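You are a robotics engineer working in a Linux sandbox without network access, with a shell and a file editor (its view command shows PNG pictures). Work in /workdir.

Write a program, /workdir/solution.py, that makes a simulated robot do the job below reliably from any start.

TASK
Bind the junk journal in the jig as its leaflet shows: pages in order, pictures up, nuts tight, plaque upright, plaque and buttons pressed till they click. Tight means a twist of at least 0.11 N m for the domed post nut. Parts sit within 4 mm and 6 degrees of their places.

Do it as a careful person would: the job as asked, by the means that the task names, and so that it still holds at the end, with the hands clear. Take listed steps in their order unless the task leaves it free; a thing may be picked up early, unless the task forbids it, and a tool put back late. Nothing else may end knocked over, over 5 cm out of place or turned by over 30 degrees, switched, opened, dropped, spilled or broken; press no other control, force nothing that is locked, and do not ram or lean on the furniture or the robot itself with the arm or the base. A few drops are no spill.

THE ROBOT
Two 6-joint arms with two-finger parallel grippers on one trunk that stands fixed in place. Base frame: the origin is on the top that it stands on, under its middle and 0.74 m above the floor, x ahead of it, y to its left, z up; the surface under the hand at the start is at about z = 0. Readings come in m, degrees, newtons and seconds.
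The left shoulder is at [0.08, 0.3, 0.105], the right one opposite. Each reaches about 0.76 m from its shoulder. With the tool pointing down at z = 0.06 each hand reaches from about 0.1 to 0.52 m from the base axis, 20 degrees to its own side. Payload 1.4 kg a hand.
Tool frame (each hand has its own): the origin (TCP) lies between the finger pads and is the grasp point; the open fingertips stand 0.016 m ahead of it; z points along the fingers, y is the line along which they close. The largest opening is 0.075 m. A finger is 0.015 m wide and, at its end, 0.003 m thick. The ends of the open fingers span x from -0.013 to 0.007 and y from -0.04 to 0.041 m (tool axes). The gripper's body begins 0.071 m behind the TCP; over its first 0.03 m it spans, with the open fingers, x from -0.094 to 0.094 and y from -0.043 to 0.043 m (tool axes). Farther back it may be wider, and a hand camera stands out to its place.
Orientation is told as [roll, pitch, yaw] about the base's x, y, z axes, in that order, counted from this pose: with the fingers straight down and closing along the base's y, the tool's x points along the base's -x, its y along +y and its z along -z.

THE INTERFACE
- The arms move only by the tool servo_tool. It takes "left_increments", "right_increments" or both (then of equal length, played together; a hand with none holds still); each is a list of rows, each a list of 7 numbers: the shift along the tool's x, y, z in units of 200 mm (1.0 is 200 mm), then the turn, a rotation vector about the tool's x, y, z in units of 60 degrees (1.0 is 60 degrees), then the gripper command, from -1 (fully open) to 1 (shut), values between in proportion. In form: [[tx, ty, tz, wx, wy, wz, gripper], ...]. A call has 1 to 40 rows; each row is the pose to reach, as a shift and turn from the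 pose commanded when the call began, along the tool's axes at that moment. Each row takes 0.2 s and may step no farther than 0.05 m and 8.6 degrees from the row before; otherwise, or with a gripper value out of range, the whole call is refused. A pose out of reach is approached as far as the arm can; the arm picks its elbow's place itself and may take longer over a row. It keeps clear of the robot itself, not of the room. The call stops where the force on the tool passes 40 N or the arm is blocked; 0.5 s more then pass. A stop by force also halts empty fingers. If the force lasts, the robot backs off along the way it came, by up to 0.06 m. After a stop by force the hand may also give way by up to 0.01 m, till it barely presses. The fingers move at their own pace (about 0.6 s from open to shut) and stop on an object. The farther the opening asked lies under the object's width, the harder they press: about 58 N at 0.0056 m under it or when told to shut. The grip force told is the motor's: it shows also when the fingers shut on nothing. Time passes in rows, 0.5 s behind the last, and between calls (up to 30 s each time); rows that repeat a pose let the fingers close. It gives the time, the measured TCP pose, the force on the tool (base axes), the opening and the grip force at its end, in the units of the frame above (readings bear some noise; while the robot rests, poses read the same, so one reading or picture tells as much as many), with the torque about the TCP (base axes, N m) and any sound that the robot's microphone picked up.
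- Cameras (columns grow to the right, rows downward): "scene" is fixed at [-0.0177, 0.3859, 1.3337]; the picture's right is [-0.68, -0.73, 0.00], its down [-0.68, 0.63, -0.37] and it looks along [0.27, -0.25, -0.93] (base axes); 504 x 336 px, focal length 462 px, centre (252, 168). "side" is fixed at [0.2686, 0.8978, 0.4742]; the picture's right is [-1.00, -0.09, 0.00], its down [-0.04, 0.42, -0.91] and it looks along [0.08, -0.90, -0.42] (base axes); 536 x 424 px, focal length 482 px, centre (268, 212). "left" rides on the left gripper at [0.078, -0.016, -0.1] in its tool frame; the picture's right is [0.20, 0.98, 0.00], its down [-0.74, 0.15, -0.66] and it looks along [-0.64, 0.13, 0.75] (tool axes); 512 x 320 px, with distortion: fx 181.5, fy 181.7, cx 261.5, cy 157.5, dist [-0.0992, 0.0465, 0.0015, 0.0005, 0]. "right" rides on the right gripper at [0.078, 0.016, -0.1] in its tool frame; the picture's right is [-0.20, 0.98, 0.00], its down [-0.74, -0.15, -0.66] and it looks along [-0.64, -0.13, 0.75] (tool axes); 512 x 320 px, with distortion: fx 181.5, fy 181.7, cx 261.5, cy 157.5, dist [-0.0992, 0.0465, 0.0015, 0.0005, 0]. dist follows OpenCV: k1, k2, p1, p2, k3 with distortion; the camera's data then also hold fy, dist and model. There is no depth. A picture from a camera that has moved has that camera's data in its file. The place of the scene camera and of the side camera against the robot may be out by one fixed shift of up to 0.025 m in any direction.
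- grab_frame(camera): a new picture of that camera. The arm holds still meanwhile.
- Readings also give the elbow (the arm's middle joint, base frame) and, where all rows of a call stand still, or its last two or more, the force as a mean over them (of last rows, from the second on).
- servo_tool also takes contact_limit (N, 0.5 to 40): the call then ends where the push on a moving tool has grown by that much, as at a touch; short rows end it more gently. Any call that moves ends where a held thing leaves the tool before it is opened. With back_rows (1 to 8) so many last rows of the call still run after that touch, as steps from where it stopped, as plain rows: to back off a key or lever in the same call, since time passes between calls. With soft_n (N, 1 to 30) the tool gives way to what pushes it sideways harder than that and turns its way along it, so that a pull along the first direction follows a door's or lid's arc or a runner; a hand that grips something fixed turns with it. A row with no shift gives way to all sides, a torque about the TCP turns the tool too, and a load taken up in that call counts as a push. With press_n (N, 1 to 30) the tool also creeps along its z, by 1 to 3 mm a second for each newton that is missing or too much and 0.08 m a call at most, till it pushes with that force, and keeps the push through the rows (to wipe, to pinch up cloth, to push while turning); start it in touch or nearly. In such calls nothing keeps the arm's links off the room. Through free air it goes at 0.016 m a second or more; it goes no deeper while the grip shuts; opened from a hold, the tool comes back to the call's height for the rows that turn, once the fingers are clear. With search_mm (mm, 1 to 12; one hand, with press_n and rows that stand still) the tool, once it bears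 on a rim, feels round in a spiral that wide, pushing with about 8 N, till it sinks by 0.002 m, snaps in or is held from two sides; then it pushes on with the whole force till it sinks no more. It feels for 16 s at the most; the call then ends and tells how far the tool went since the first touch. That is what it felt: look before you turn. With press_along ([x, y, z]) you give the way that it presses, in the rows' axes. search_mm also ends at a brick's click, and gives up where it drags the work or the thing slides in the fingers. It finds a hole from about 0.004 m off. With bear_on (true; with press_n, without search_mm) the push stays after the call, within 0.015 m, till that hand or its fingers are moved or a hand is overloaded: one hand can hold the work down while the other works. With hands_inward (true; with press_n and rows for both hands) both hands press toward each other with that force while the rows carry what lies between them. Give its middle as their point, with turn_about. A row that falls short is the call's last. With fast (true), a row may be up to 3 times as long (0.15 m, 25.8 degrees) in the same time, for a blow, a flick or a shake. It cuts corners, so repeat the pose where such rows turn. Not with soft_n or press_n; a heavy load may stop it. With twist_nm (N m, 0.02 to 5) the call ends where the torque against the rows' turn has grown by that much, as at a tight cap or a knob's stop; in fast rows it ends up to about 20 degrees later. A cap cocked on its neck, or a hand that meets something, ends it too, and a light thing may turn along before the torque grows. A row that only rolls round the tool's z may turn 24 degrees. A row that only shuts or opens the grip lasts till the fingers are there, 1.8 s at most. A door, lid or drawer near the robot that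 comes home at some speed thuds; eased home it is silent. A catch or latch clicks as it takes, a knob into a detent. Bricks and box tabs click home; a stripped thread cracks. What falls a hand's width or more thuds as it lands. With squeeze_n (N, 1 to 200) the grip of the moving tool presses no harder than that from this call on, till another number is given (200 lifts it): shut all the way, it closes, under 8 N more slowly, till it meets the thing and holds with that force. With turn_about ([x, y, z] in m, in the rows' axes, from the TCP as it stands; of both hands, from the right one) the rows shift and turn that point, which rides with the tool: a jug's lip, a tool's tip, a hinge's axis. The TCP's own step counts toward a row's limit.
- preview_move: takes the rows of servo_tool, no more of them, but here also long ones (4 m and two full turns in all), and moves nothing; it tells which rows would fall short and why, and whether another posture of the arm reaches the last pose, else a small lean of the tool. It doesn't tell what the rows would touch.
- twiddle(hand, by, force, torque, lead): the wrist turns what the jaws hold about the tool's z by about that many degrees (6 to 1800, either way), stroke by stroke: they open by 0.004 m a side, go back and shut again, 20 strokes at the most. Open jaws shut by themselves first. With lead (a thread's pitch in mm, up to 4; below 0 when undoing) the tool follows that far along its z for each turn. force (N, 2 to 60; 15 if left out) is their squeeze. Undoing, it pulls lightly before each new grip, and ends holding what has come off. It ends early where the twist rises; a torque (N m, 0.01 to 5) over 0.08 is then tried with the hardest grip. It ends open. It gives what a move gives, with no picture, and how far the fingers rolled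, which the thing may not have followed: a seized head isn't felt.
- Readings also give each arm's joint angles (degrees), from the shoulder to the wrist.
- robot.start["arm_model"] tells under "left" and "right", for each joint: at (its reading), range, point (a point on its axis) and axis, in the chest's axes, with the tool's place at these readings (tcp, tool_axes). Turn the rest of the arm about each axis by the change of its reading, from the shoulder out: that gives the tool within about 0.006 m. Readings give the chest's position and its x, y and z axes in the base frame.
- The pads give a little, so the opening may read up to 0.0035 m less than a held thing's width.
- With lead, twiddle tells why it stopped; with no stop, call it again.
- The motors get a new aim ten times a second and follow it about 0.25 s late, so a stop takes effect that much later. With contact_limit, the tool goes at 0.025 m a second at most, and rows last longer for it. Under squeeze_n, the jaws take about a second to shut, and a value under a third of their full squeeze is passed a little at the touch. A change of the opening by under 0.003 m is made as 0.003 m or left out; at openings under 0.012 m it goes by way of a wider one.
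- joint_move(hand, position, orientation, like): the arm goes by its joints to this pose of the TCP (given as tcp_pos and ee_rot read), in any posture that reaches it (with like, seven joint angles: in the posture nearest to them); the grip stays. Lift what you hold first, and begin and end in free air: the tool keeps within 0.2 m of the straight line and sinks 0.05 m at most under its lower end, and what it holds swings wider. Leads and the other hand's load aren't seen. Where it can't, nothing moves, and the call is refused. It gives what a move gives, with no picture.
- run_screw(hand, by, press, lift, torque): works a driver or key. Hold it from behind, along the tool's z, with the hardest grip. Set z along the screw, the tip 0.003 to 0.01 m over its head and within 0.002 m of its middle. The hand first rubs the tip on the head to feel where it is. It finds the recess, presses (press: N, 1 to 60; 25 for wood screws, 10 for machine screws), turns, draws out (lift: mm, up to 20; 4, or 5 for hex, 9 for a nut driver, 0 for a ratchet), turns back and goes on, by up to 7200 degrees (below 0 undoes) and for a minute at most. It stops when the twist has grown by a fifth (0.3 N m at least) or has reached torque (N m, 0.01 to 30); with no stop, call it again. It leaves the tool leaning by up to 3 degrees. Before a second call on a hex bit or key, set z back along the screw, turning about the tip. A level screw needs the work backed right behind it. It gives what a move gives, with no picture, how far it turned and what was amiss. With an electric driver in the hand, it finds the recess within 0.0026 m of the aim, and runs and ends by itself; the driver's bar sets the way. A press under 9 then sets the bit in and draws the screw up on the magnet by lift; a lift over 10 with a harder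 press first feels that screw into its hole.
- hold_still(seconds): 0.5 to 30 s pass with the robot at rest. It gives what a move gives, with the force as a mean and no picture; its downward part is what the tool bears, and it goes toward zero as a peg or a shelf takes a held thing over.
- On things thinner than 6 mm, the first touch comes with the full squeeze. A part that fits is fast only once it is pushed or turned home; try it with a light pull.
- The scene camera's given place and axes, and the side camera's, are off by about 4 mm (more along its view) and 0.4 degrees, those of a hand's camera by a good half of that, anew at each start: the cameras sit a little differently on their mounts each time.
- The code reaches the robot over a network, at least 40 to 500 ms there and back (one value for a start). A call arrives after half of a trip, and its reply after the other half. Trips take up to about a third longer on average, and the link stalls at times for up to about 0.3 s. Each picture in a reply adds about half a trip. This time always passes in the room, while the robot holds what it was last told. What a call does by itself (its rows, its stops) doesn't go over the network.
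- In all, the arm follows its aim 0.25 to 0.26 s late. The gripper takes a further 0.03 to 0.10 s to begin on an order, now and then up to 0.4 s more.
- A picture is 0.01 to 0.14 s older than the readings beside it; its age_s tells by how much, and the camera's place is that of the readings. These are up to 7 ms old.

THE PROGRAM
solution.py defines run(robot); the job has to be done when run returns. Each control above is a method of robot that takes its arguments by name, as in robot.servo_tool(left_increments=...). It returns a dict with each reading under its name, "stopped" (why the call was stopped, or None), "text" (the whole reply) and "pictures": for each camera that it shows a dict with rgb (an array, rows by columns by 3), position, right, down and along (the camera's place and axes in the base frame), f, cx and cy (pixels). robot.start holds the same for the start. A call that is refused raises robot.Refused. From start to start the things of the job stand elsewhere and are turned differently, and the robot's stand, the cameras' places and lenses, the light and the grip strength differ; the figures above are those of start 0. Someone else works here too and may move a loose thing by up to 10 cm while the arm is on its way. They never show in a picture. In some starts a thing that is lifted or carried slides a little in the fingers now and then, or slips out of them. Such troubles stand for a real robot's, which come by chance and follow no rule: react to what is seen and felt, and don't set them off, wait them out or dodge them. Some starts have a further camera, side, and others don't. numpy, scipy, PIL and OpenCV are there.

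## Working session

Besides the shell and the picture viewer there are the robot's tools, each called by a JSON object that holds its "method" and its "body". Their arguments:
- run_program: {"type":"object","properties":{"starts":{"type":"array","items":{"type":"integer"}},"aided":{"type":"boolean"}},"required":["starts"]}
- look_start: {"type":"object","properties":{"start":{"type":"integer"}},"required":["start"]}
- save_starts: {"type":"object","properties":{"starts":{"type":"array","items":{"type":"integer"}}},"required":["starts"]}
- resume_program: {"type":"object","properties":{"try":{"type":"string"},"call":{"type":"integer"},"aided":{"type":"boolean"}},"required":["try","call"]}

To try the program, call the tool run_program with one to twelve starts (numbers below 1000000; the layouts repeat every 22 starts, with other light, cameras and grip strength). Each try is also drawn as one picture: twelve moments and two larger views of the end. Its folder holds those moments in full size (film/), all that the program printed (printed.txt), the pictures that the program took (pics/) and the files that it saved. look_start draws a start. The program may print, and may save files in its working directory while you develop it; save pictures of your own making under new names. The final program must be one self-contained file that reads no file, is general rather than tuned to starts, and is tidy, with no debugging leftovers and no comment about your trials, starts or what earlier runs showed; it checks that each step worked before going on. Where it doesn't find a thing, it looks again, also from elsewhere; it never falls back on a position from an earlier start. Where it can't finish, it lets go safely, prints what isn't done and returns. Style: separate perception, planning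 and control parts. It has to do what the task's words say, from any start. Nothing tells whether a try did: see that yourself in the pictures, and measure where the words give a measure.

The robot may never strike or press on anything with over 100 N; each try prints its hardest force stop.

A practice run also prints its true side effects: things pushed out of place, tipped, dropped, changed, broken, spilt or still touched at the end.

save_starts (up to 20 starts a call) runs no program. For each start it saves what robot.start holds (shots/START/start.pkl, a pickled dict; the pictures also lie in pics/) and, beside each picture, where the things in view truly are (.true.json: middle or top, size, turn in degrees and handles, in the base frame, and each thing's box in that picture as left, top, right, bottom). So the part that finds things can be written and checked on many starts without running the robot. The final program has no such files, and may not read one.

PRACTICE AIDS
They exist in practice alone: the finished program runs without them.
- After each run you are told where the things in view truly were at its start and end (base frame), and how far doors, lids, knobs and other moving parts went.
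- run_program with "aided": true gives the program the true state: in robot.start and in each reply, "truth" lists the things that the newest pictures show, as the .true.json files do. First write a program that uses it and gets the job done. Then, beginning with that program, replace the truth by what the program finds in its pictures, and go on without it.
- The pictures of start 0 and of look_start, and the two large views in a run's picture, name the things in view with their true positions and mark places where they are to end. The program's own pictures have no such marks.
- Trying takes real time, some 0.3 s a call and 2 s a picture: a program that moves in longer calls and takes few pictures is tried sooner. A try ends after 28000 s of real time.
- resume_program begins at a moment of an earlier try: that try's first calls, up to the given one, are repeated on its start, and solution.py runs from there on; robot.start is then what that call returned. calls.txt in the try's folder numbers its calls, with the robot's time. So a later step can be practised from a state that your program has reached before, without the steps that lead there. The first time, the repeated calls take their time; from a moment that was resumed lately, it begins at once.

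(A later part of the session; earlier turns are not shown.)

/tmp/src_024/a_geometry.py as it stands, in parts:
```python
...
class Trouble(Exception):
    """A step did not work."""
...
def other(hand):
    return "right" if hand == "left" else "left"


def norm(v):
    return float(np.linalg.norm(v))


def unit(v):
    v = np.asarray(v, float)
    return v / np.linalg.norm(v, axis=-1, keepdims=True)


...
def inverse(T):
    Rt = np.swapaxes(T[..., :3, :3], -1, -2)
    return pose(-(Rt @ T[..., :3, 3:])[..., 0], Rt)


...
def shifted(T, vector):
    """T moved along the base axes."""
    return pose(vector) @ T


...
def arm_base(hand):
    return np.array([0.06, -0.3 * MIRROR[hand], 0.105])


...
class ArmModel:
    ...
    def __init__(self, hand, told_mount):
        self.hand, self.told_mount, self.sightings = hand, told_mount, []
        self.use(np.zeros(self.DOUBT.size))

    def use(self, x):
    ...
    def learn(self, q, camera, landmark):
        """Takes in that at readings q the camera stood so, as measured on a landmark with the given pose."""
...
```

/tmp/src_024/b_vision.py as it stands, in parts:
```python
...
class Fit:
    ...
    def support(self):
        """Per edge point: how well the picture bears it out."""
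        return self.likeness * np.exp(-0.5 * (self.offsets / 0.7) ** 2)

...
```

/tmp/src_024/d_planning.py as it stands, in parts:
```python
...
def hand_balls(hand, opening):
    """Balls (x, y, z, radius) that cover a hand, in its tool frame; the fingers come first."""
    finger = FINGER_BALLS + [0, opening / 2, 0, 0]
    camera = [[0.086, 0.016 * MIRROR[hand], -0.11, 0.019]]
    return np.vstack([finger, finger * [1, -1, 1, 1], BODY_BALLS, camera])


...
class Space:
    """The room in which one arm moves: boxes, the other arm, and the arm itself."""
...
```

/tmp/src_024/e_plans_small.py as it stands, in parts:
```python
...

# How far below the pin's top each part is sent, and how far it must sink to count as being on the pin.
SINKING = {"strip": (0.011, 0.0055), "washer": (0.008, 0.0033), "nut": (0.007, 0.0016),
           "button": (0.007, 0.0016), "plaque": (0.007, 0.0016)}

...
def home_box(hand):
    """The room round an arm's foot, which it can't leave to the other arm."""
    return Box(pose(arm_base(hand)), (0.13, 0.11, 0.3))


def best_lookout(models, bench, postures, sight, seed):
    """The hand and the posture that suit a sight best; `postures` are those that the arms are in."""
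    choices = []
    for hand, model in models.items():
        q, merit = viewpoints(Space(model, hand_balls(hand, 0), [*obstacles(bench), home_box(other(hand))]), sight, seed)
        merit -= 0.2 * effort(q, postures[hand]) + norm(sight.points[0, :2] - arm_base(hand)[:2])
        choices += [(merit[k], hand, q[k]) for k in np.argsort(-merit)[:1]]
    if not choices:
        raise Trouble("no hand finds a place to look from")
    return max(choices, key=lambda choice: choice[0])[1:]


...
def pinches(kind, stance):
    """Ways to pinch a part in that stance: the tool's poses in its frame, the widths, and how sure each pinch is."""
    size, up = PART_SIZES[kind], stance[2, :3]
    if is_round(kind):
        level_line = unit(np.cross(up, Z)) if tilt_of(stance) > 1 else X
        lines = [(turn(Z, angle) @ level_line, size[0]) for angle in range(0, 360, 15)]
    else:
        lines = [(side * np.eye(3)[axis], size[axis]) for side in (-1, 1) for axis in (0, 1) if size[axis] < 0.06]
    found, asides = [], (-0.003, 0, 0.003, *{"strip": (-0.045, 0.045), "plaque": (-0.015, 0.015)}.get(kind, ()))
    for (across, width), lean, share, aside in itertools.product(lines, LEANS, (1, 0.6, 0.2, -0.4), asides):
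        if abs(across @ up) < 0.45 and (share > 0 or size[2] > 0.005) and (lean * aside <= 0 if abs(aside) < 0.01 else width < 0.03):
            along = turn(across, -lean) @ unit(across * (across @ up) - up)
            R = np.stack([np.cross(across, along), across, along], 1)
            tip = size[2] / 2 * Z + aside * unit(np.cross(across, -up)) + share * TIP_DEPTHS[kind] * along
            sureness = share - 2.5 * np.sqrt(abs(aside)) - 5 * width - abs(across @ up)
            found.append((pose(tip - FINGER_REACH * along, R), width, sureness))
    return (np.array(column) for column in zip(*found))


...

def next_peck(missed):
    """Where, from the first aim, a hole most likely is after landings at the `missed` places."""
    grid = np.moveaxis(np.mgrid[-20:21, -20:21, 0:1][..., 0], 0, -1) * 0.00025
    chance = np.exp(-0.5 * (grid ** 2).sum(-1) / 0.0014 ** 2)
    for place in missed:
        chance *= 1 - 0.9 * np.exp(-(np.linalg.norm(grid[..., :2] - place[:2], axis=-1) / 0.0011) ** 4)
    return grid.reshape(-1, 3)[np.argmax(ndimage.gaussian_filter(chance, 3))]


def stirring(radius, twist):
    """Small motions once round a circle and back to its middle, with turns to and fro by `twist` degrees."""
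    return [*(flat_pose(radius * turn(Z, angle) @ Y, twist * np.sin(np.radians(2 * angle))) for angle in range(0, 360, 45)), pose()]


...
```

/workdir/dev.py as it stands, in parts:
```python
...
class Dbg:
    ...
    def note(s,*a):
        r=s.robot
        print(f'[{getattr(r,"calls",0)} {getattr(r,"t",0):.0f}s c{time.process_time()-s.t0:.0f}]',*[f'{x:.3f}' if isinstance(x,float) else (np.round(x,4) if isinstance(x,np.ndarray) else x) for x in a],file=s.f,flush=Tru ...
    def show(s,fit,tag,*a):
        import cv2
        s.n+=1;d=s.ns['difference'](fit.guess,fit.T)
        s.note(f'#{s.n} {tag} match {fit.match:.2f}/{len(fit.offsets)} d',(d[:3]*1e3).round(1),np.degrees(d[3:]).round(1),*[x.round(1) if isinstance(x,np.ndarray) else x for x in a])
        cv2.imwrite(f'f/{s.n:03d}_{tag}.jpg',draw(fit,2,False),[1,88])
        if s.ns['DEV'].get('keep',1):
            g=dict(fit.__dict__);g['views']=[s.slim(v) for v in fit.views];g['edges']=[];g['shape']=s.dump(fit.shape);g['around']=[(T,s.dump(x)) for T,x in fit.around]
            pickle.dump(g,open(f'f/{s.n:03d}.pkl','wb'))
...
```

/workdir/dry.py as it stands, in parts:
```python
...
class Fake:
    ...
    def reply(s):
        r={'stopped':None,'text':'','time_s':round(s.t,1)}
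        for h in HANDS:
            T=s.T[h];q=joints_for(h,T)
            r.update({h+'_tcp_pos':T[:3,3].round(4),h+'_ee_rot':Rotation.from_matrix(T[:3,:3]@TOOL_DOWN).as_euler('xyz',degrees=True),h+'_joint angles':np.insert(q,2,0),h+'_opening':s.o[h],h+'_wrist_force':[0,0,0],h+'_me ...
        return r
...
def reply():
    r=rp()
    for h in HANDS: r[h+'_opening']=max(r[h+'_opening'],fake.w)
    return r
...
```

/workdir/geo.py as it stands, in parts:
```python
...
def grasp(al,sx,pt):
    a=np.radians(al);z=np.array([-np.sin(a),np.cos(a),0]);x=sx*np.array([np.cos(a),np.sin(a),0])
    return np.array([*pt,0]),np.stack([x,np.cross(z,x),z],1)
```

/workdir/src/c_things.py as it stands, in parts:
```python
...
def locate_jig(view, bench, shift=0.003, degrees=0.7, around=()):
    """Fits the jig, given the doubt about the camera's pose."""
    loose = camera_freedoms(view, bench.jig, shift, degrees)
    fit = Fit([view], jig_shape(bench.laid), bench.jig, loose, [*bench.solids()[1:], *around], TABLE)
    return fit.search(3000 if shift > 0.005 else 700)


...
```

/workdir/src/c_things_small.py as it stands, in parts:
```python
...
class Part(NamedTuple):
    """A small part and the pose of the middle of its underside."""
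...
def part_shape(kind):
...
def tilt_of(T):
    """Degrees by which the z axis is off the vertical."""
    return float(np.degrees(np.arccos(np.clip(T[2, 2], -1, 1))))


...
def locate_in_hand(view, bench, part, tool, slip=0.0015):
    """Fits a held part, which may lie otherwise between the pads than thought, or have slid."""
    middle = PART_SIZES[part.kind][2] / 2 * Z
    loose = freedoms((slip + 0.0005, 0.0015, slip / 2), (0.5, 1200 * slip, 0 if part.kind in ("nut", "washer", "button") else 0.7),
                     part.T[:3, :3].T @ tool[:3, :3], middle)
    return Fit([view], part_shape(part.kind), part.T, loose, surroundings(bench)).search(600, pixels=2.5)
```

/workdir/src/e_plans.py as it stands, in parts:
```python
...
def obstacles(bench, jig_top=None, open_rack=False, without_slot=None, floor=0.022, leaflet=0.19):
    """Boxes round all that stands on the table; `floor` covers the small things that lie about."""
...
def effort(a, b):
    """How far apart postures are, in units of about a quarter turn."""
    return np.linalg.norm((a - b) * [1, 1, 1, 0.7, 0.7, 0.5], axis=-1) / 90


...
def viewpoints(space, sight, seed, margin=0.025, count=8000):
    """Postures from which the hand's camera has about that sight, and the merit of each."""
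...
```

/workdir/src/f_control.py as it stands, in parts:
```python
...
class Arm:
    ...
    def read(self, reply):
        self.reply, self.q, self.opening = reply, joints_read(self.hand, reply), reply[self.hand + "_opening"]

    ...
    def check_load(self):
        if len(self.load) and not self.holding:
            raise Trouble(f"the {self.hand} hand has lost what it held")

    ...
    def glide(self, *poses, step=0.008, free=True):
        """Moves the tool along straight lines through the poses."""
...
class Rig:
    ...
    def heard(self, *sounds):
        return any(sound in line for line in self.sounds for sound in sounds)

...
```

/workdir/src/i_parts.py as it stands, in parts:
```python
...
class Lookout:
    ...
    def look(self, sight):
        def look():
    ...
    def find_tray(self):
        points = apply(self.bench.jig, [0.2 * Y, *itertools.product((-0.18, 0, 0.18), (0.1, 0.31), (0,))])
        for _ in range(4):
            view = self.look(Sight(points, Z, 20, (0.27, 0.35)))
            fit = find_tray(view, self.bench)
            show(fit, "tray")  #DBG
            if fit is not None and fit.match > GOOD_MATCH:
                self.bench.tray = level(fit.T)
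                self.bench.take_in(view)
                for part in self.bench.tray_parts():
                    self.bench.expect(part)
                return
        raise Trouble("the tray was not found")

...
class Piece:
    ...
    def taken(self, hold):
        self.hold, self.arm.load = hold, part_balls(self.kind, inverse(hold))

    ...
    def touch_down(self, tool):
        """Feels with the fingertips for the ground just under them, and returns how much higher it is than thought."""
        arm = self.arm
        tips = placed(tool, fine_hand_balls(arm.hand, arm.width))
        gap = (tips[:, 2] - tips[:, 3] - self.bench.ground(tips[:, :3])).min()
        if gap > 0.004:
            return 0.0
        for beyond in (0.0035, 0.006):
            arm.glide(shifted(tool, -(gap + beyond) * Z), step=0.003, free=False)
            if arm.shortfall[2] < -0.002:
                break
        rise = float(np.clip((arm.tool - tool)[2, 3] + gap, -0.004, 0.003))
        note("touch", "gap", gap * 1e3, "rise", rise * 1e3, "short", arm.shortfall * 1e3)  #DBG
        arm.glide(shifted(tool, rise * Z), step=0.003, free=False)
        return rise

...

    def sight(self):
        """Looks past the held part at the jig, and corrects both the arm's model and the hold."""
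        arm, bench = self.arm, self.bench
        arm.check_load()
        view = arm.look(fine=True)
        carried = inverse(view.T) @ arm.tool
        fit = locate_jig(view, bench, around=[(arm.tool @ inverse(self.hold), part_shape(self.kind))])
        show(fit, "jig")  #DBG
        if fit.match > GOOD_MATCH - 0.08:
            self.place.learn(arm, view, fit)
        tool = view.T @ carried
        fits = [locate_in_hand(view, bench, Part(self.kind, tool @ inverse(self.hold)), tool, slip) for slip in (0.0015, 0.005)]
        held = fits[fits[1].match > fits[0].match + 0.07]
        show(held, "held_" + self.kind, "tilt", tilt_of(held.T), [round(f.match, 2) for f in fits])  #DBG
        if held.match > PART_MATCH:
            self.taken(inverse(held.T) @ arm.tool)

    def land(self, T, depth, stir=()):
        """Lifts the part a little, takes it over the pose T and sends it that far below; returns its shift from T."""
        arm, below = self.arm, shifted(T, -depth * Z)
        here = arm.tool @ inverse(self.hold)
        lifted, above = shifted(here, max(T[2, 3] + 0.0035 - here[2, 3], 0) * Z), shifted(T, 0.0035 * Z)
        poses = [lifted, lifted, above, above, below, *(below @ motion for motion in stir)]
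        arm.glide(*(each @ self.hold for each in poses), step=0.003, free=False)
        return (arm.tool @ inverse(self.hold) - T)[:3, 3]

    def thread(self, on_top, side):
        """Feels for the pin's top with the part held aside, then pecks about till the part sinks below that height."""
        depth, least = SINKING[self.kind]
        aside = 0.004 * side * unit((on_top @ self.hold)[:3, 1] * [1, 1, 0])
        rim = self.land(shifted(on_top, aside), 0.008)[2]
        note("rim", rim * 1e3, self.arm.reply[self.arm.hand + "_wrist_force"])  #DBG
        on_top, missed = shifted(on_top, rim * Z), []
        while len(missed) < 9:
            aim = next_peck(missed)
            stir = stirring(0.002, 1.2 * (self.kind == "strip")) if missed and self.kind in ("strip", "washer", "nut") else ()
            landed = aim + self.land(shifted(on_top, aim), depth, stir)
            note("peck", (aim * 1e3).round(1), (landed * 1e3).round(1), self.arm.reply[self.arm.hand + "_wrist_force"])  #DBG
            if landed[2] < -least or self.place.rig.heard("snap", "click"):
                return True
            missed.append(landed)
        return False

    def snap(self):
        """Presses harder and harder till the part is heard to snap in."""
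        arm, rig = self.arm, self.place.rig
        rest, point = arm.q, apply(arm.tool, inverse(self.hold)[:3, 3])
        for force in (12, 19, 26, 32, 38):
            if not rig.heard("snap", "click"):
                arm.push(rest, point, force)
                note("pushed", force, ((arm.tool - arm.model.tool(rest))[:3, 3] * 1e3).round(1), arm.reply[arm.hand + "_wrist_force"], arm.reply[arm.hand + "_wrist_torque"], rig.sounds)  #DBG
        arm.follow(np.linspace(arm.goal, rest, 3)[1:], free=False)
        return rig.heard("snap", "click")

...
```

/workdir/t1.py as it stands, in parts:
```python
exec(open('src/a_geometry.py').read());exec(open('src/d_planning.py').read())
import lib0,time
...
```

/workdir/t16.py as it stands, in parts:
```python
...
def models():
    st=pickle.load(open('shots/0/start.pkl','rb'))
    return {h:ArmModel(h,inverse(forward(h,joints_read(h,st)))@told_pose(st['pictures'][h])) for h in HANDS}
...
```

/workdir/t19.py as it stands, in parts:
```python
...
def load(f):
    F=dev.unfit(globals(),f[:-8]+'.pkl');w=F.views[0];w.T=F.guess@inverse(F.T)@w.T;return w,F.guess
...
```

```bash
cd /workdir; python - <<'E'
def sub(path,old,new,count=1):
    s=open(path).read();assert s.count(old)>=1,(path,old);open(path,'w').write(s.replace(old,new,count))
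p='src/e_plans_small.py'
sub(p,'''    choices = []
    for hand, model in models.items():
        q, merit = viewpoints(Space(model, hand_balls(hand, 0), [*obstacles(bench), home_box(other(hand))]), sight, seed)
        merit -= 0.2 * effort(q, postures[hand]) + norm(sight.points[0, :2] - arm_base(hand)[:2])
        choices += [(merit[k], hand, q[k]) for k in np.argsort(-merit)[:1]]
    if not choices:
        raise Trouble("no hand finds a place to look from")
    return max(choices, key=lambda choice: choice[0])[1:]
''','''    for _ in range(4):
        choices = []
        for hand, model in models.items():
            q, merit = viewpoints(Space(model, hand_balls(hand, 0), [*obstacles(bench), home_box(other(hand))]), sight, seed)
            merit -= 0.2 * effort(q, postures[hand]) + norm(sight.points[0, :2] - arm_base(hand)[:2])
            choices += [(merit[k], hand, q[k]) for k in np.argsort(-merit)[:1]]
        if choices:
            return max(choices, key=lambda choice: choice[0])[1:]
        sight = sight._replace(cone=sight.cone + 8, distances=(sight.distances[0], sight.distances[1] + 0.04))
    raise Trouble("no hand finds a place to look from")
''')
sub(p,'(1, 0.6, 0.2, -0.4), asides)','(1, 0.6, 0.2, 0.08, -0.4), asides)')
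s=open(p).read();a=s.index('def next_peck');b=s.index('def stirring')
s=s[:a]+'''def next_peck(aims, landings):
    """The aim most likely to find a hole near the origin, after these misses; about half of their slip is real."""
    if not aims:
        return np.zeros(3)
    slip = 0.5 * np.mean(np.subtract(landings, aims), axis=0) * [1, 1, 0]
    grid = np.moveaxis(np.mgrid[-20:21, -20:21, 0:1][..., 0], 0, -1) * 0.00025
    chance = np.exp(-0.5 * (grid ** 2).sum(-1) / 0.0014 ** 2)
    for place in landings - slip:
        chance *= 1 - 0.9 * np.exp(-(np.linalg.norm(grid[..., :2] - place[:2], axis=-1) / 0.0011) ** 4)
    return grid.reshape(-1, 3)[np.argmax(ndimage.gaussian_filter(chance, 2))] - slip


def is_caught(aims, landings):
    """Whether a part has stayed in one place wherever it was sent, as it does when it is on its pin."""
    sent, went = (np.array(places)[:, :2] - np.mean(places, axis=0)[:2] for places in (aims, landings))
    return (sent ** 2).sum() > 0.005 ** 2 and (sent * went).sum() < 0.4 * (sent ** 2).sum()


'''+s[b:]
open(p,'w').write(s)
p='src/i_parts.py'
s=open(p).read();a=s.index('    def sight(self)');b=s.index('    def land(')
s=s[:a]+'''    def sight(self):
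        """Looks past the held part at the jig, and corrects both the arm's model and the hold."""
        arm, bench = self.arm, self.bench
        arm.check_load()
        view = arm.look(fine=True)
        carried = inverse(view.T) @ arm.tool
        fit = locate_jig(view, bench, around=[(arm.tool @ inverse(self.hold), part_shape(self.kind))])
        show(fit, "jig")  #DBG
        if fit.match > GOOD_MATCH - 0.08:
            self.place.learn(arm, view, fit)
        tool = view.T @ carried
        fits = [locate_in_hand(view, bench, Part(self.kind, tool @ inverse(self.hold)), tool, slip) for slip in (0.0015, 0.005)]
        held = fits[fits[1].match > fits[0].match + 0.07]
        T = held.T if held.match > PART_MATCH else held.guess
        middle = (inverse(tool) @ T @ self.grasp.hold.T)[1, 3]
        arm.model.learn_pinch(middle, held.support.sum() * (held.match > PART_MATCH))
        show(held, "held_" + self.kind, "tilt", tilt_of(held.T), [round(f.match, 2) for f in fits], "mid", middle * 1e3, arm.model.pinch_middle * 1e3)  #DBG
        self.taken(inverse(shifted(T, (arm.model.pinch_middle - middle) * tool[:3, 1])) @ arm.tool)

'''+s[b:]
a=s.index('    def thread(self');b=s.index('    def snap(')
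s=s[:a]+'''    def thread(self, on_top, side):
        """Feels for the pin's top with the part held aside, then pecks about till the part sinks below that height."""
        depth, least, lowest = SINKING[self.kind]
        aside = 0.005 * side * unit((on_top @ self.hold)[:3, 1] * [1, 1, 0])
        rim = self.land(shifted(on_top, aside), 0.008)[2]
        note("rim", rim * 1e3, self.arm.reply[self.arm.hand + "_wrist_force"])  #DBG
        if rim < -0.0078:
            return False
        on_top, aims, landings = shifted(on_top, max(rim, lowest) * Z), [], []
        while len(aims) < 12:
            aim = next_peck(aims, landings)
            stir = stirring(0.002, 1.2 * (self.kind == "strip")) if aims and self.kind in ("strip", "washer", "nut") else ()
            aims.append(aim)
            landings.append(aim + self.land(shifted(on_top, aim), depth, stir))
            note("peck", (aim * 1e3).round(1), (landings[-1] * 1e3).round(1), self.arm.reply[self.arm.hand + "_wrist_force"])  #DBG
            if landings[-1][2] < -least or self.place.rig.heard("snap", "click") or is_caught(aims, landings):
                return True
            on_top = shifted(on_top, max(landings[-1][2] - 0.0007, 0) * Z)
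        return False

'''+s[b:]
s=s.replace('''        arm.glide(shifted(tool, rise * Z), step=0.003, free=False)
        return rise''','''        arm.glide(shifted(tool, (rise - 0.0015 * (gap < 0.001)) * Z), step=0.003, free=False)
        return rise''')
open(p,'w').write(s)
sub('src/e_plans_small.py','''# How far below the pin's top each part is sent, and how far it must sink to count as being on the pin.
SINKING = {"strip": (0.011, 0.0055), "washer": (0.008, 0.0033), "nut": (0.007, 0.0016),
           "button": (0.007, 0.0016), "plaque": (0.007, 0.0016)}''','''# How far below the pin's top each part is sent, how far it must sink to count as being on the pin,
# and the lowest that the pin's top is believed to be, against where it is expected.
SINKING = {"strip": (0.011, 0.0055, -0.003), "washer": (0.008, 0.0033, -0.003), "nut": (0.007, 0.0016, -0.008),
           "button": (0.007, 0.0016, -0.004), "plaque": (0.007, 0.0016, -0.004)}''')
sub('src/a_geometry.py','''        self.hand, self.told_mount, self.sightings = hand, told_mount, []
''','''        self.hand, self.told_mount, self.sightings = hand, told_mount, []
        self.pinch_middle, self.pinch_weight = 0.0, 8.0
''')
s=open('src/a_geometry.py').read()
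s+='''
    def learn_pinch(self, middle, weight):
        """Takes in where along the tool's y the middle of a held thing was seen, and how surely."""
        self.pinch_weight += weight
        self.pinch_middle += weight / self.pinch_weight * (middle - self.pinch_middle)
'''
open('src/a_geometry.py','w').write(s)
E
cat > t45.py <<'E'
import sys,dev,numpy as np,time
G={'DEV':{}};dev.load(G);globals().update(G)
rng=np.random.default_rng(0)
for cap in (.0007,.001,.0013):
  N=[];false=0
  for t in range(300):
    hole=rng.normal(size=2)*.0012;bias=np.r_[np.array([.0009,-.001])+rng.normal(size=2)*.0005,0];A=[];L=[]
    while len(A)<12:
        a=next_peck(A,L);e=np.r_[rng.normal(size=2)*.0005,0];A.append(a);L.append(a+e+bias+np.r_[rng.normal(size=2)*.0003,0])
        if norm((a+e+.5*bias)[:2]-hole)<cap: break
        if is_caught(A,L): false+=1;break
    else: A.append(0)
    N.append(len(A))
  N=np.array(N);print(cap,(N==1).mean(),np.median(N),(N>12).mean(),'false caught',false)
n=[]
for t in range(50):
    hole=np.r_[0,.004,0];A=[];L=[]
    while len(A)<12:
        a=next_peck(A,L);A.append(a);L.append(.6*hole+.3*a+np.r_[rng.normal(size=2)*.0003,0])
        if is_caught(A,L): break
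    n.append(len(A))
print(n,np.round(np.array(A)[:,:2]*1e3,1).tolist())
E
python t45.py
```

```text
0.0007 0.10333333333333333 6.0 0.3233333333333333 false caught 0
0.001 0.24 3.0 0.09666666666666666 false caught 0
0.0013 0.33666666666666667 2.0 0.06333333333333334 false caught 0
[10, 12, 11, 10, 10, 11, 11, 11, 11, 11, 11, 11, 10, 11, 10, 11, 11, 11, 11, 11, 11, 11, 11, 11, 11, 11, 11, 11, 11, 10, 12, 10, 11, 11, 12, 11, 11, 11, 11, 11, 11, 11, 11, 11, 10, 11, 11, 11, 11, 10] [[0.0, 0.0], [-0.1, -1.6], [-0.8, -2.4], [0.3, -2.8], [-1.5, -0.4], [1.5, -2.3], [-0.9, -3.4], [0.6, 0.0], [-0.6, -3.6], [0.9, 0.0]]
```

```bash
cd /workdir; ls; wc -l src/*.py; cat solution.py; cat stub_full.py; cat build.py
```

```text
__pycache__
ba1.py
build.py
cu.py
dev.py
dry.py
f1.py
f2.py
f3.py
g1.py
geo.py
hints_all.pkl
jigs.pkl
lg.sh
lib0.py
m.py
mont.py
pics
pk.py
pl.py
plaque_avg.pkl
runs
shots
solution.py
src
src_ctx6
start0
stub_full.py
t1.py
t10.py
t11.py
t12.py
t13.py
t14.py
t15.py
t16.py
t17.py
t18.py
t19.py
t2.py
t20.py
t21.py
t22.py
t23.py
t24.py
t25.py
t26.py
t27.py
t28.py
t29.py
t3.py
t30.py
t31.py
t32.out
t32.py
t33.py
t34.py
t35.py
t36.py
t37.py
t38.py
t4.py
t40.py
t41.py
t42.py
t43.py
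t44.py
t45.py
t5.py
t6.py
t7.py
t8.py
t9.py
tab.py
top.py
v
x_old.py
zoom.py
   274 src/a_geometry.py
   414 src/b_vision.py
   148 src/c_things.py
   317 src/c_things_small.py
   172 src/d_planning.py
   322 src/e_plans.py
   304 src/e_plans_small.py
   250 src/f_control.py
   109 src/g_task.py
   258 src/h_sheets.py
   301 src/i_parts.py
    22 src/z_run.py
  2891 total
import os;os.environ['OPENBLAS_NUM_THREADS']='1'
import sys;sys.path.insert(0,'/workdir')
import dev
DEV={}
dev.load(globals());cv2.setNumThreads(1)
def main(robot):
    place=Workplace(robot);place.survey()
    for n in range(2): Sheet(place,'ledger').bind()
    dev.save(globals(),robot,place,'two')
    s=Sheet(place,'ledger')
    s.pick()
def run(robot): dev.harness(globals(),robot,main)
import os;os.environ['OPENBLAS_NUM_THREADS']='1'
import sys;sys.path.insert(0,'/workdir')
import dev
DEV={}
dev.load(globals());cv2.setNumThreads(1)
whole=run
def main(robot):
    DEV['checkpoint']=lambda state,tag:dev.save(globals(),robot,state,tag)
    whole(robot)
def run(robot): dev.harness(globals(),robot,main)
"""concatenates src/*.py without the #DBG lines into solution.py"""
import glob,re,sys
parts=[]
for f in sorted(glob.glob('/workdir/src/*.py')):
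    parts.append(''.join(l for l in open(f) if not l.rstrip().endswith('#DBG')).strip('\n'))
s='\n\n\n'.join(parts)+'\n'
compile(s,'solution.py','exec')
assert not re.search(r'\b(note|show|show_view)\(|DEV|DBG',s),re.findall(r'.*(?:\b(?:note|show|show_view)\(|DEV|DBG).*',s)
open(sys.argv[1] if len(sys.argv)>1 else '/workdir/solution.py','w').write(s);print(len(s.splitlines()),'lines')
```

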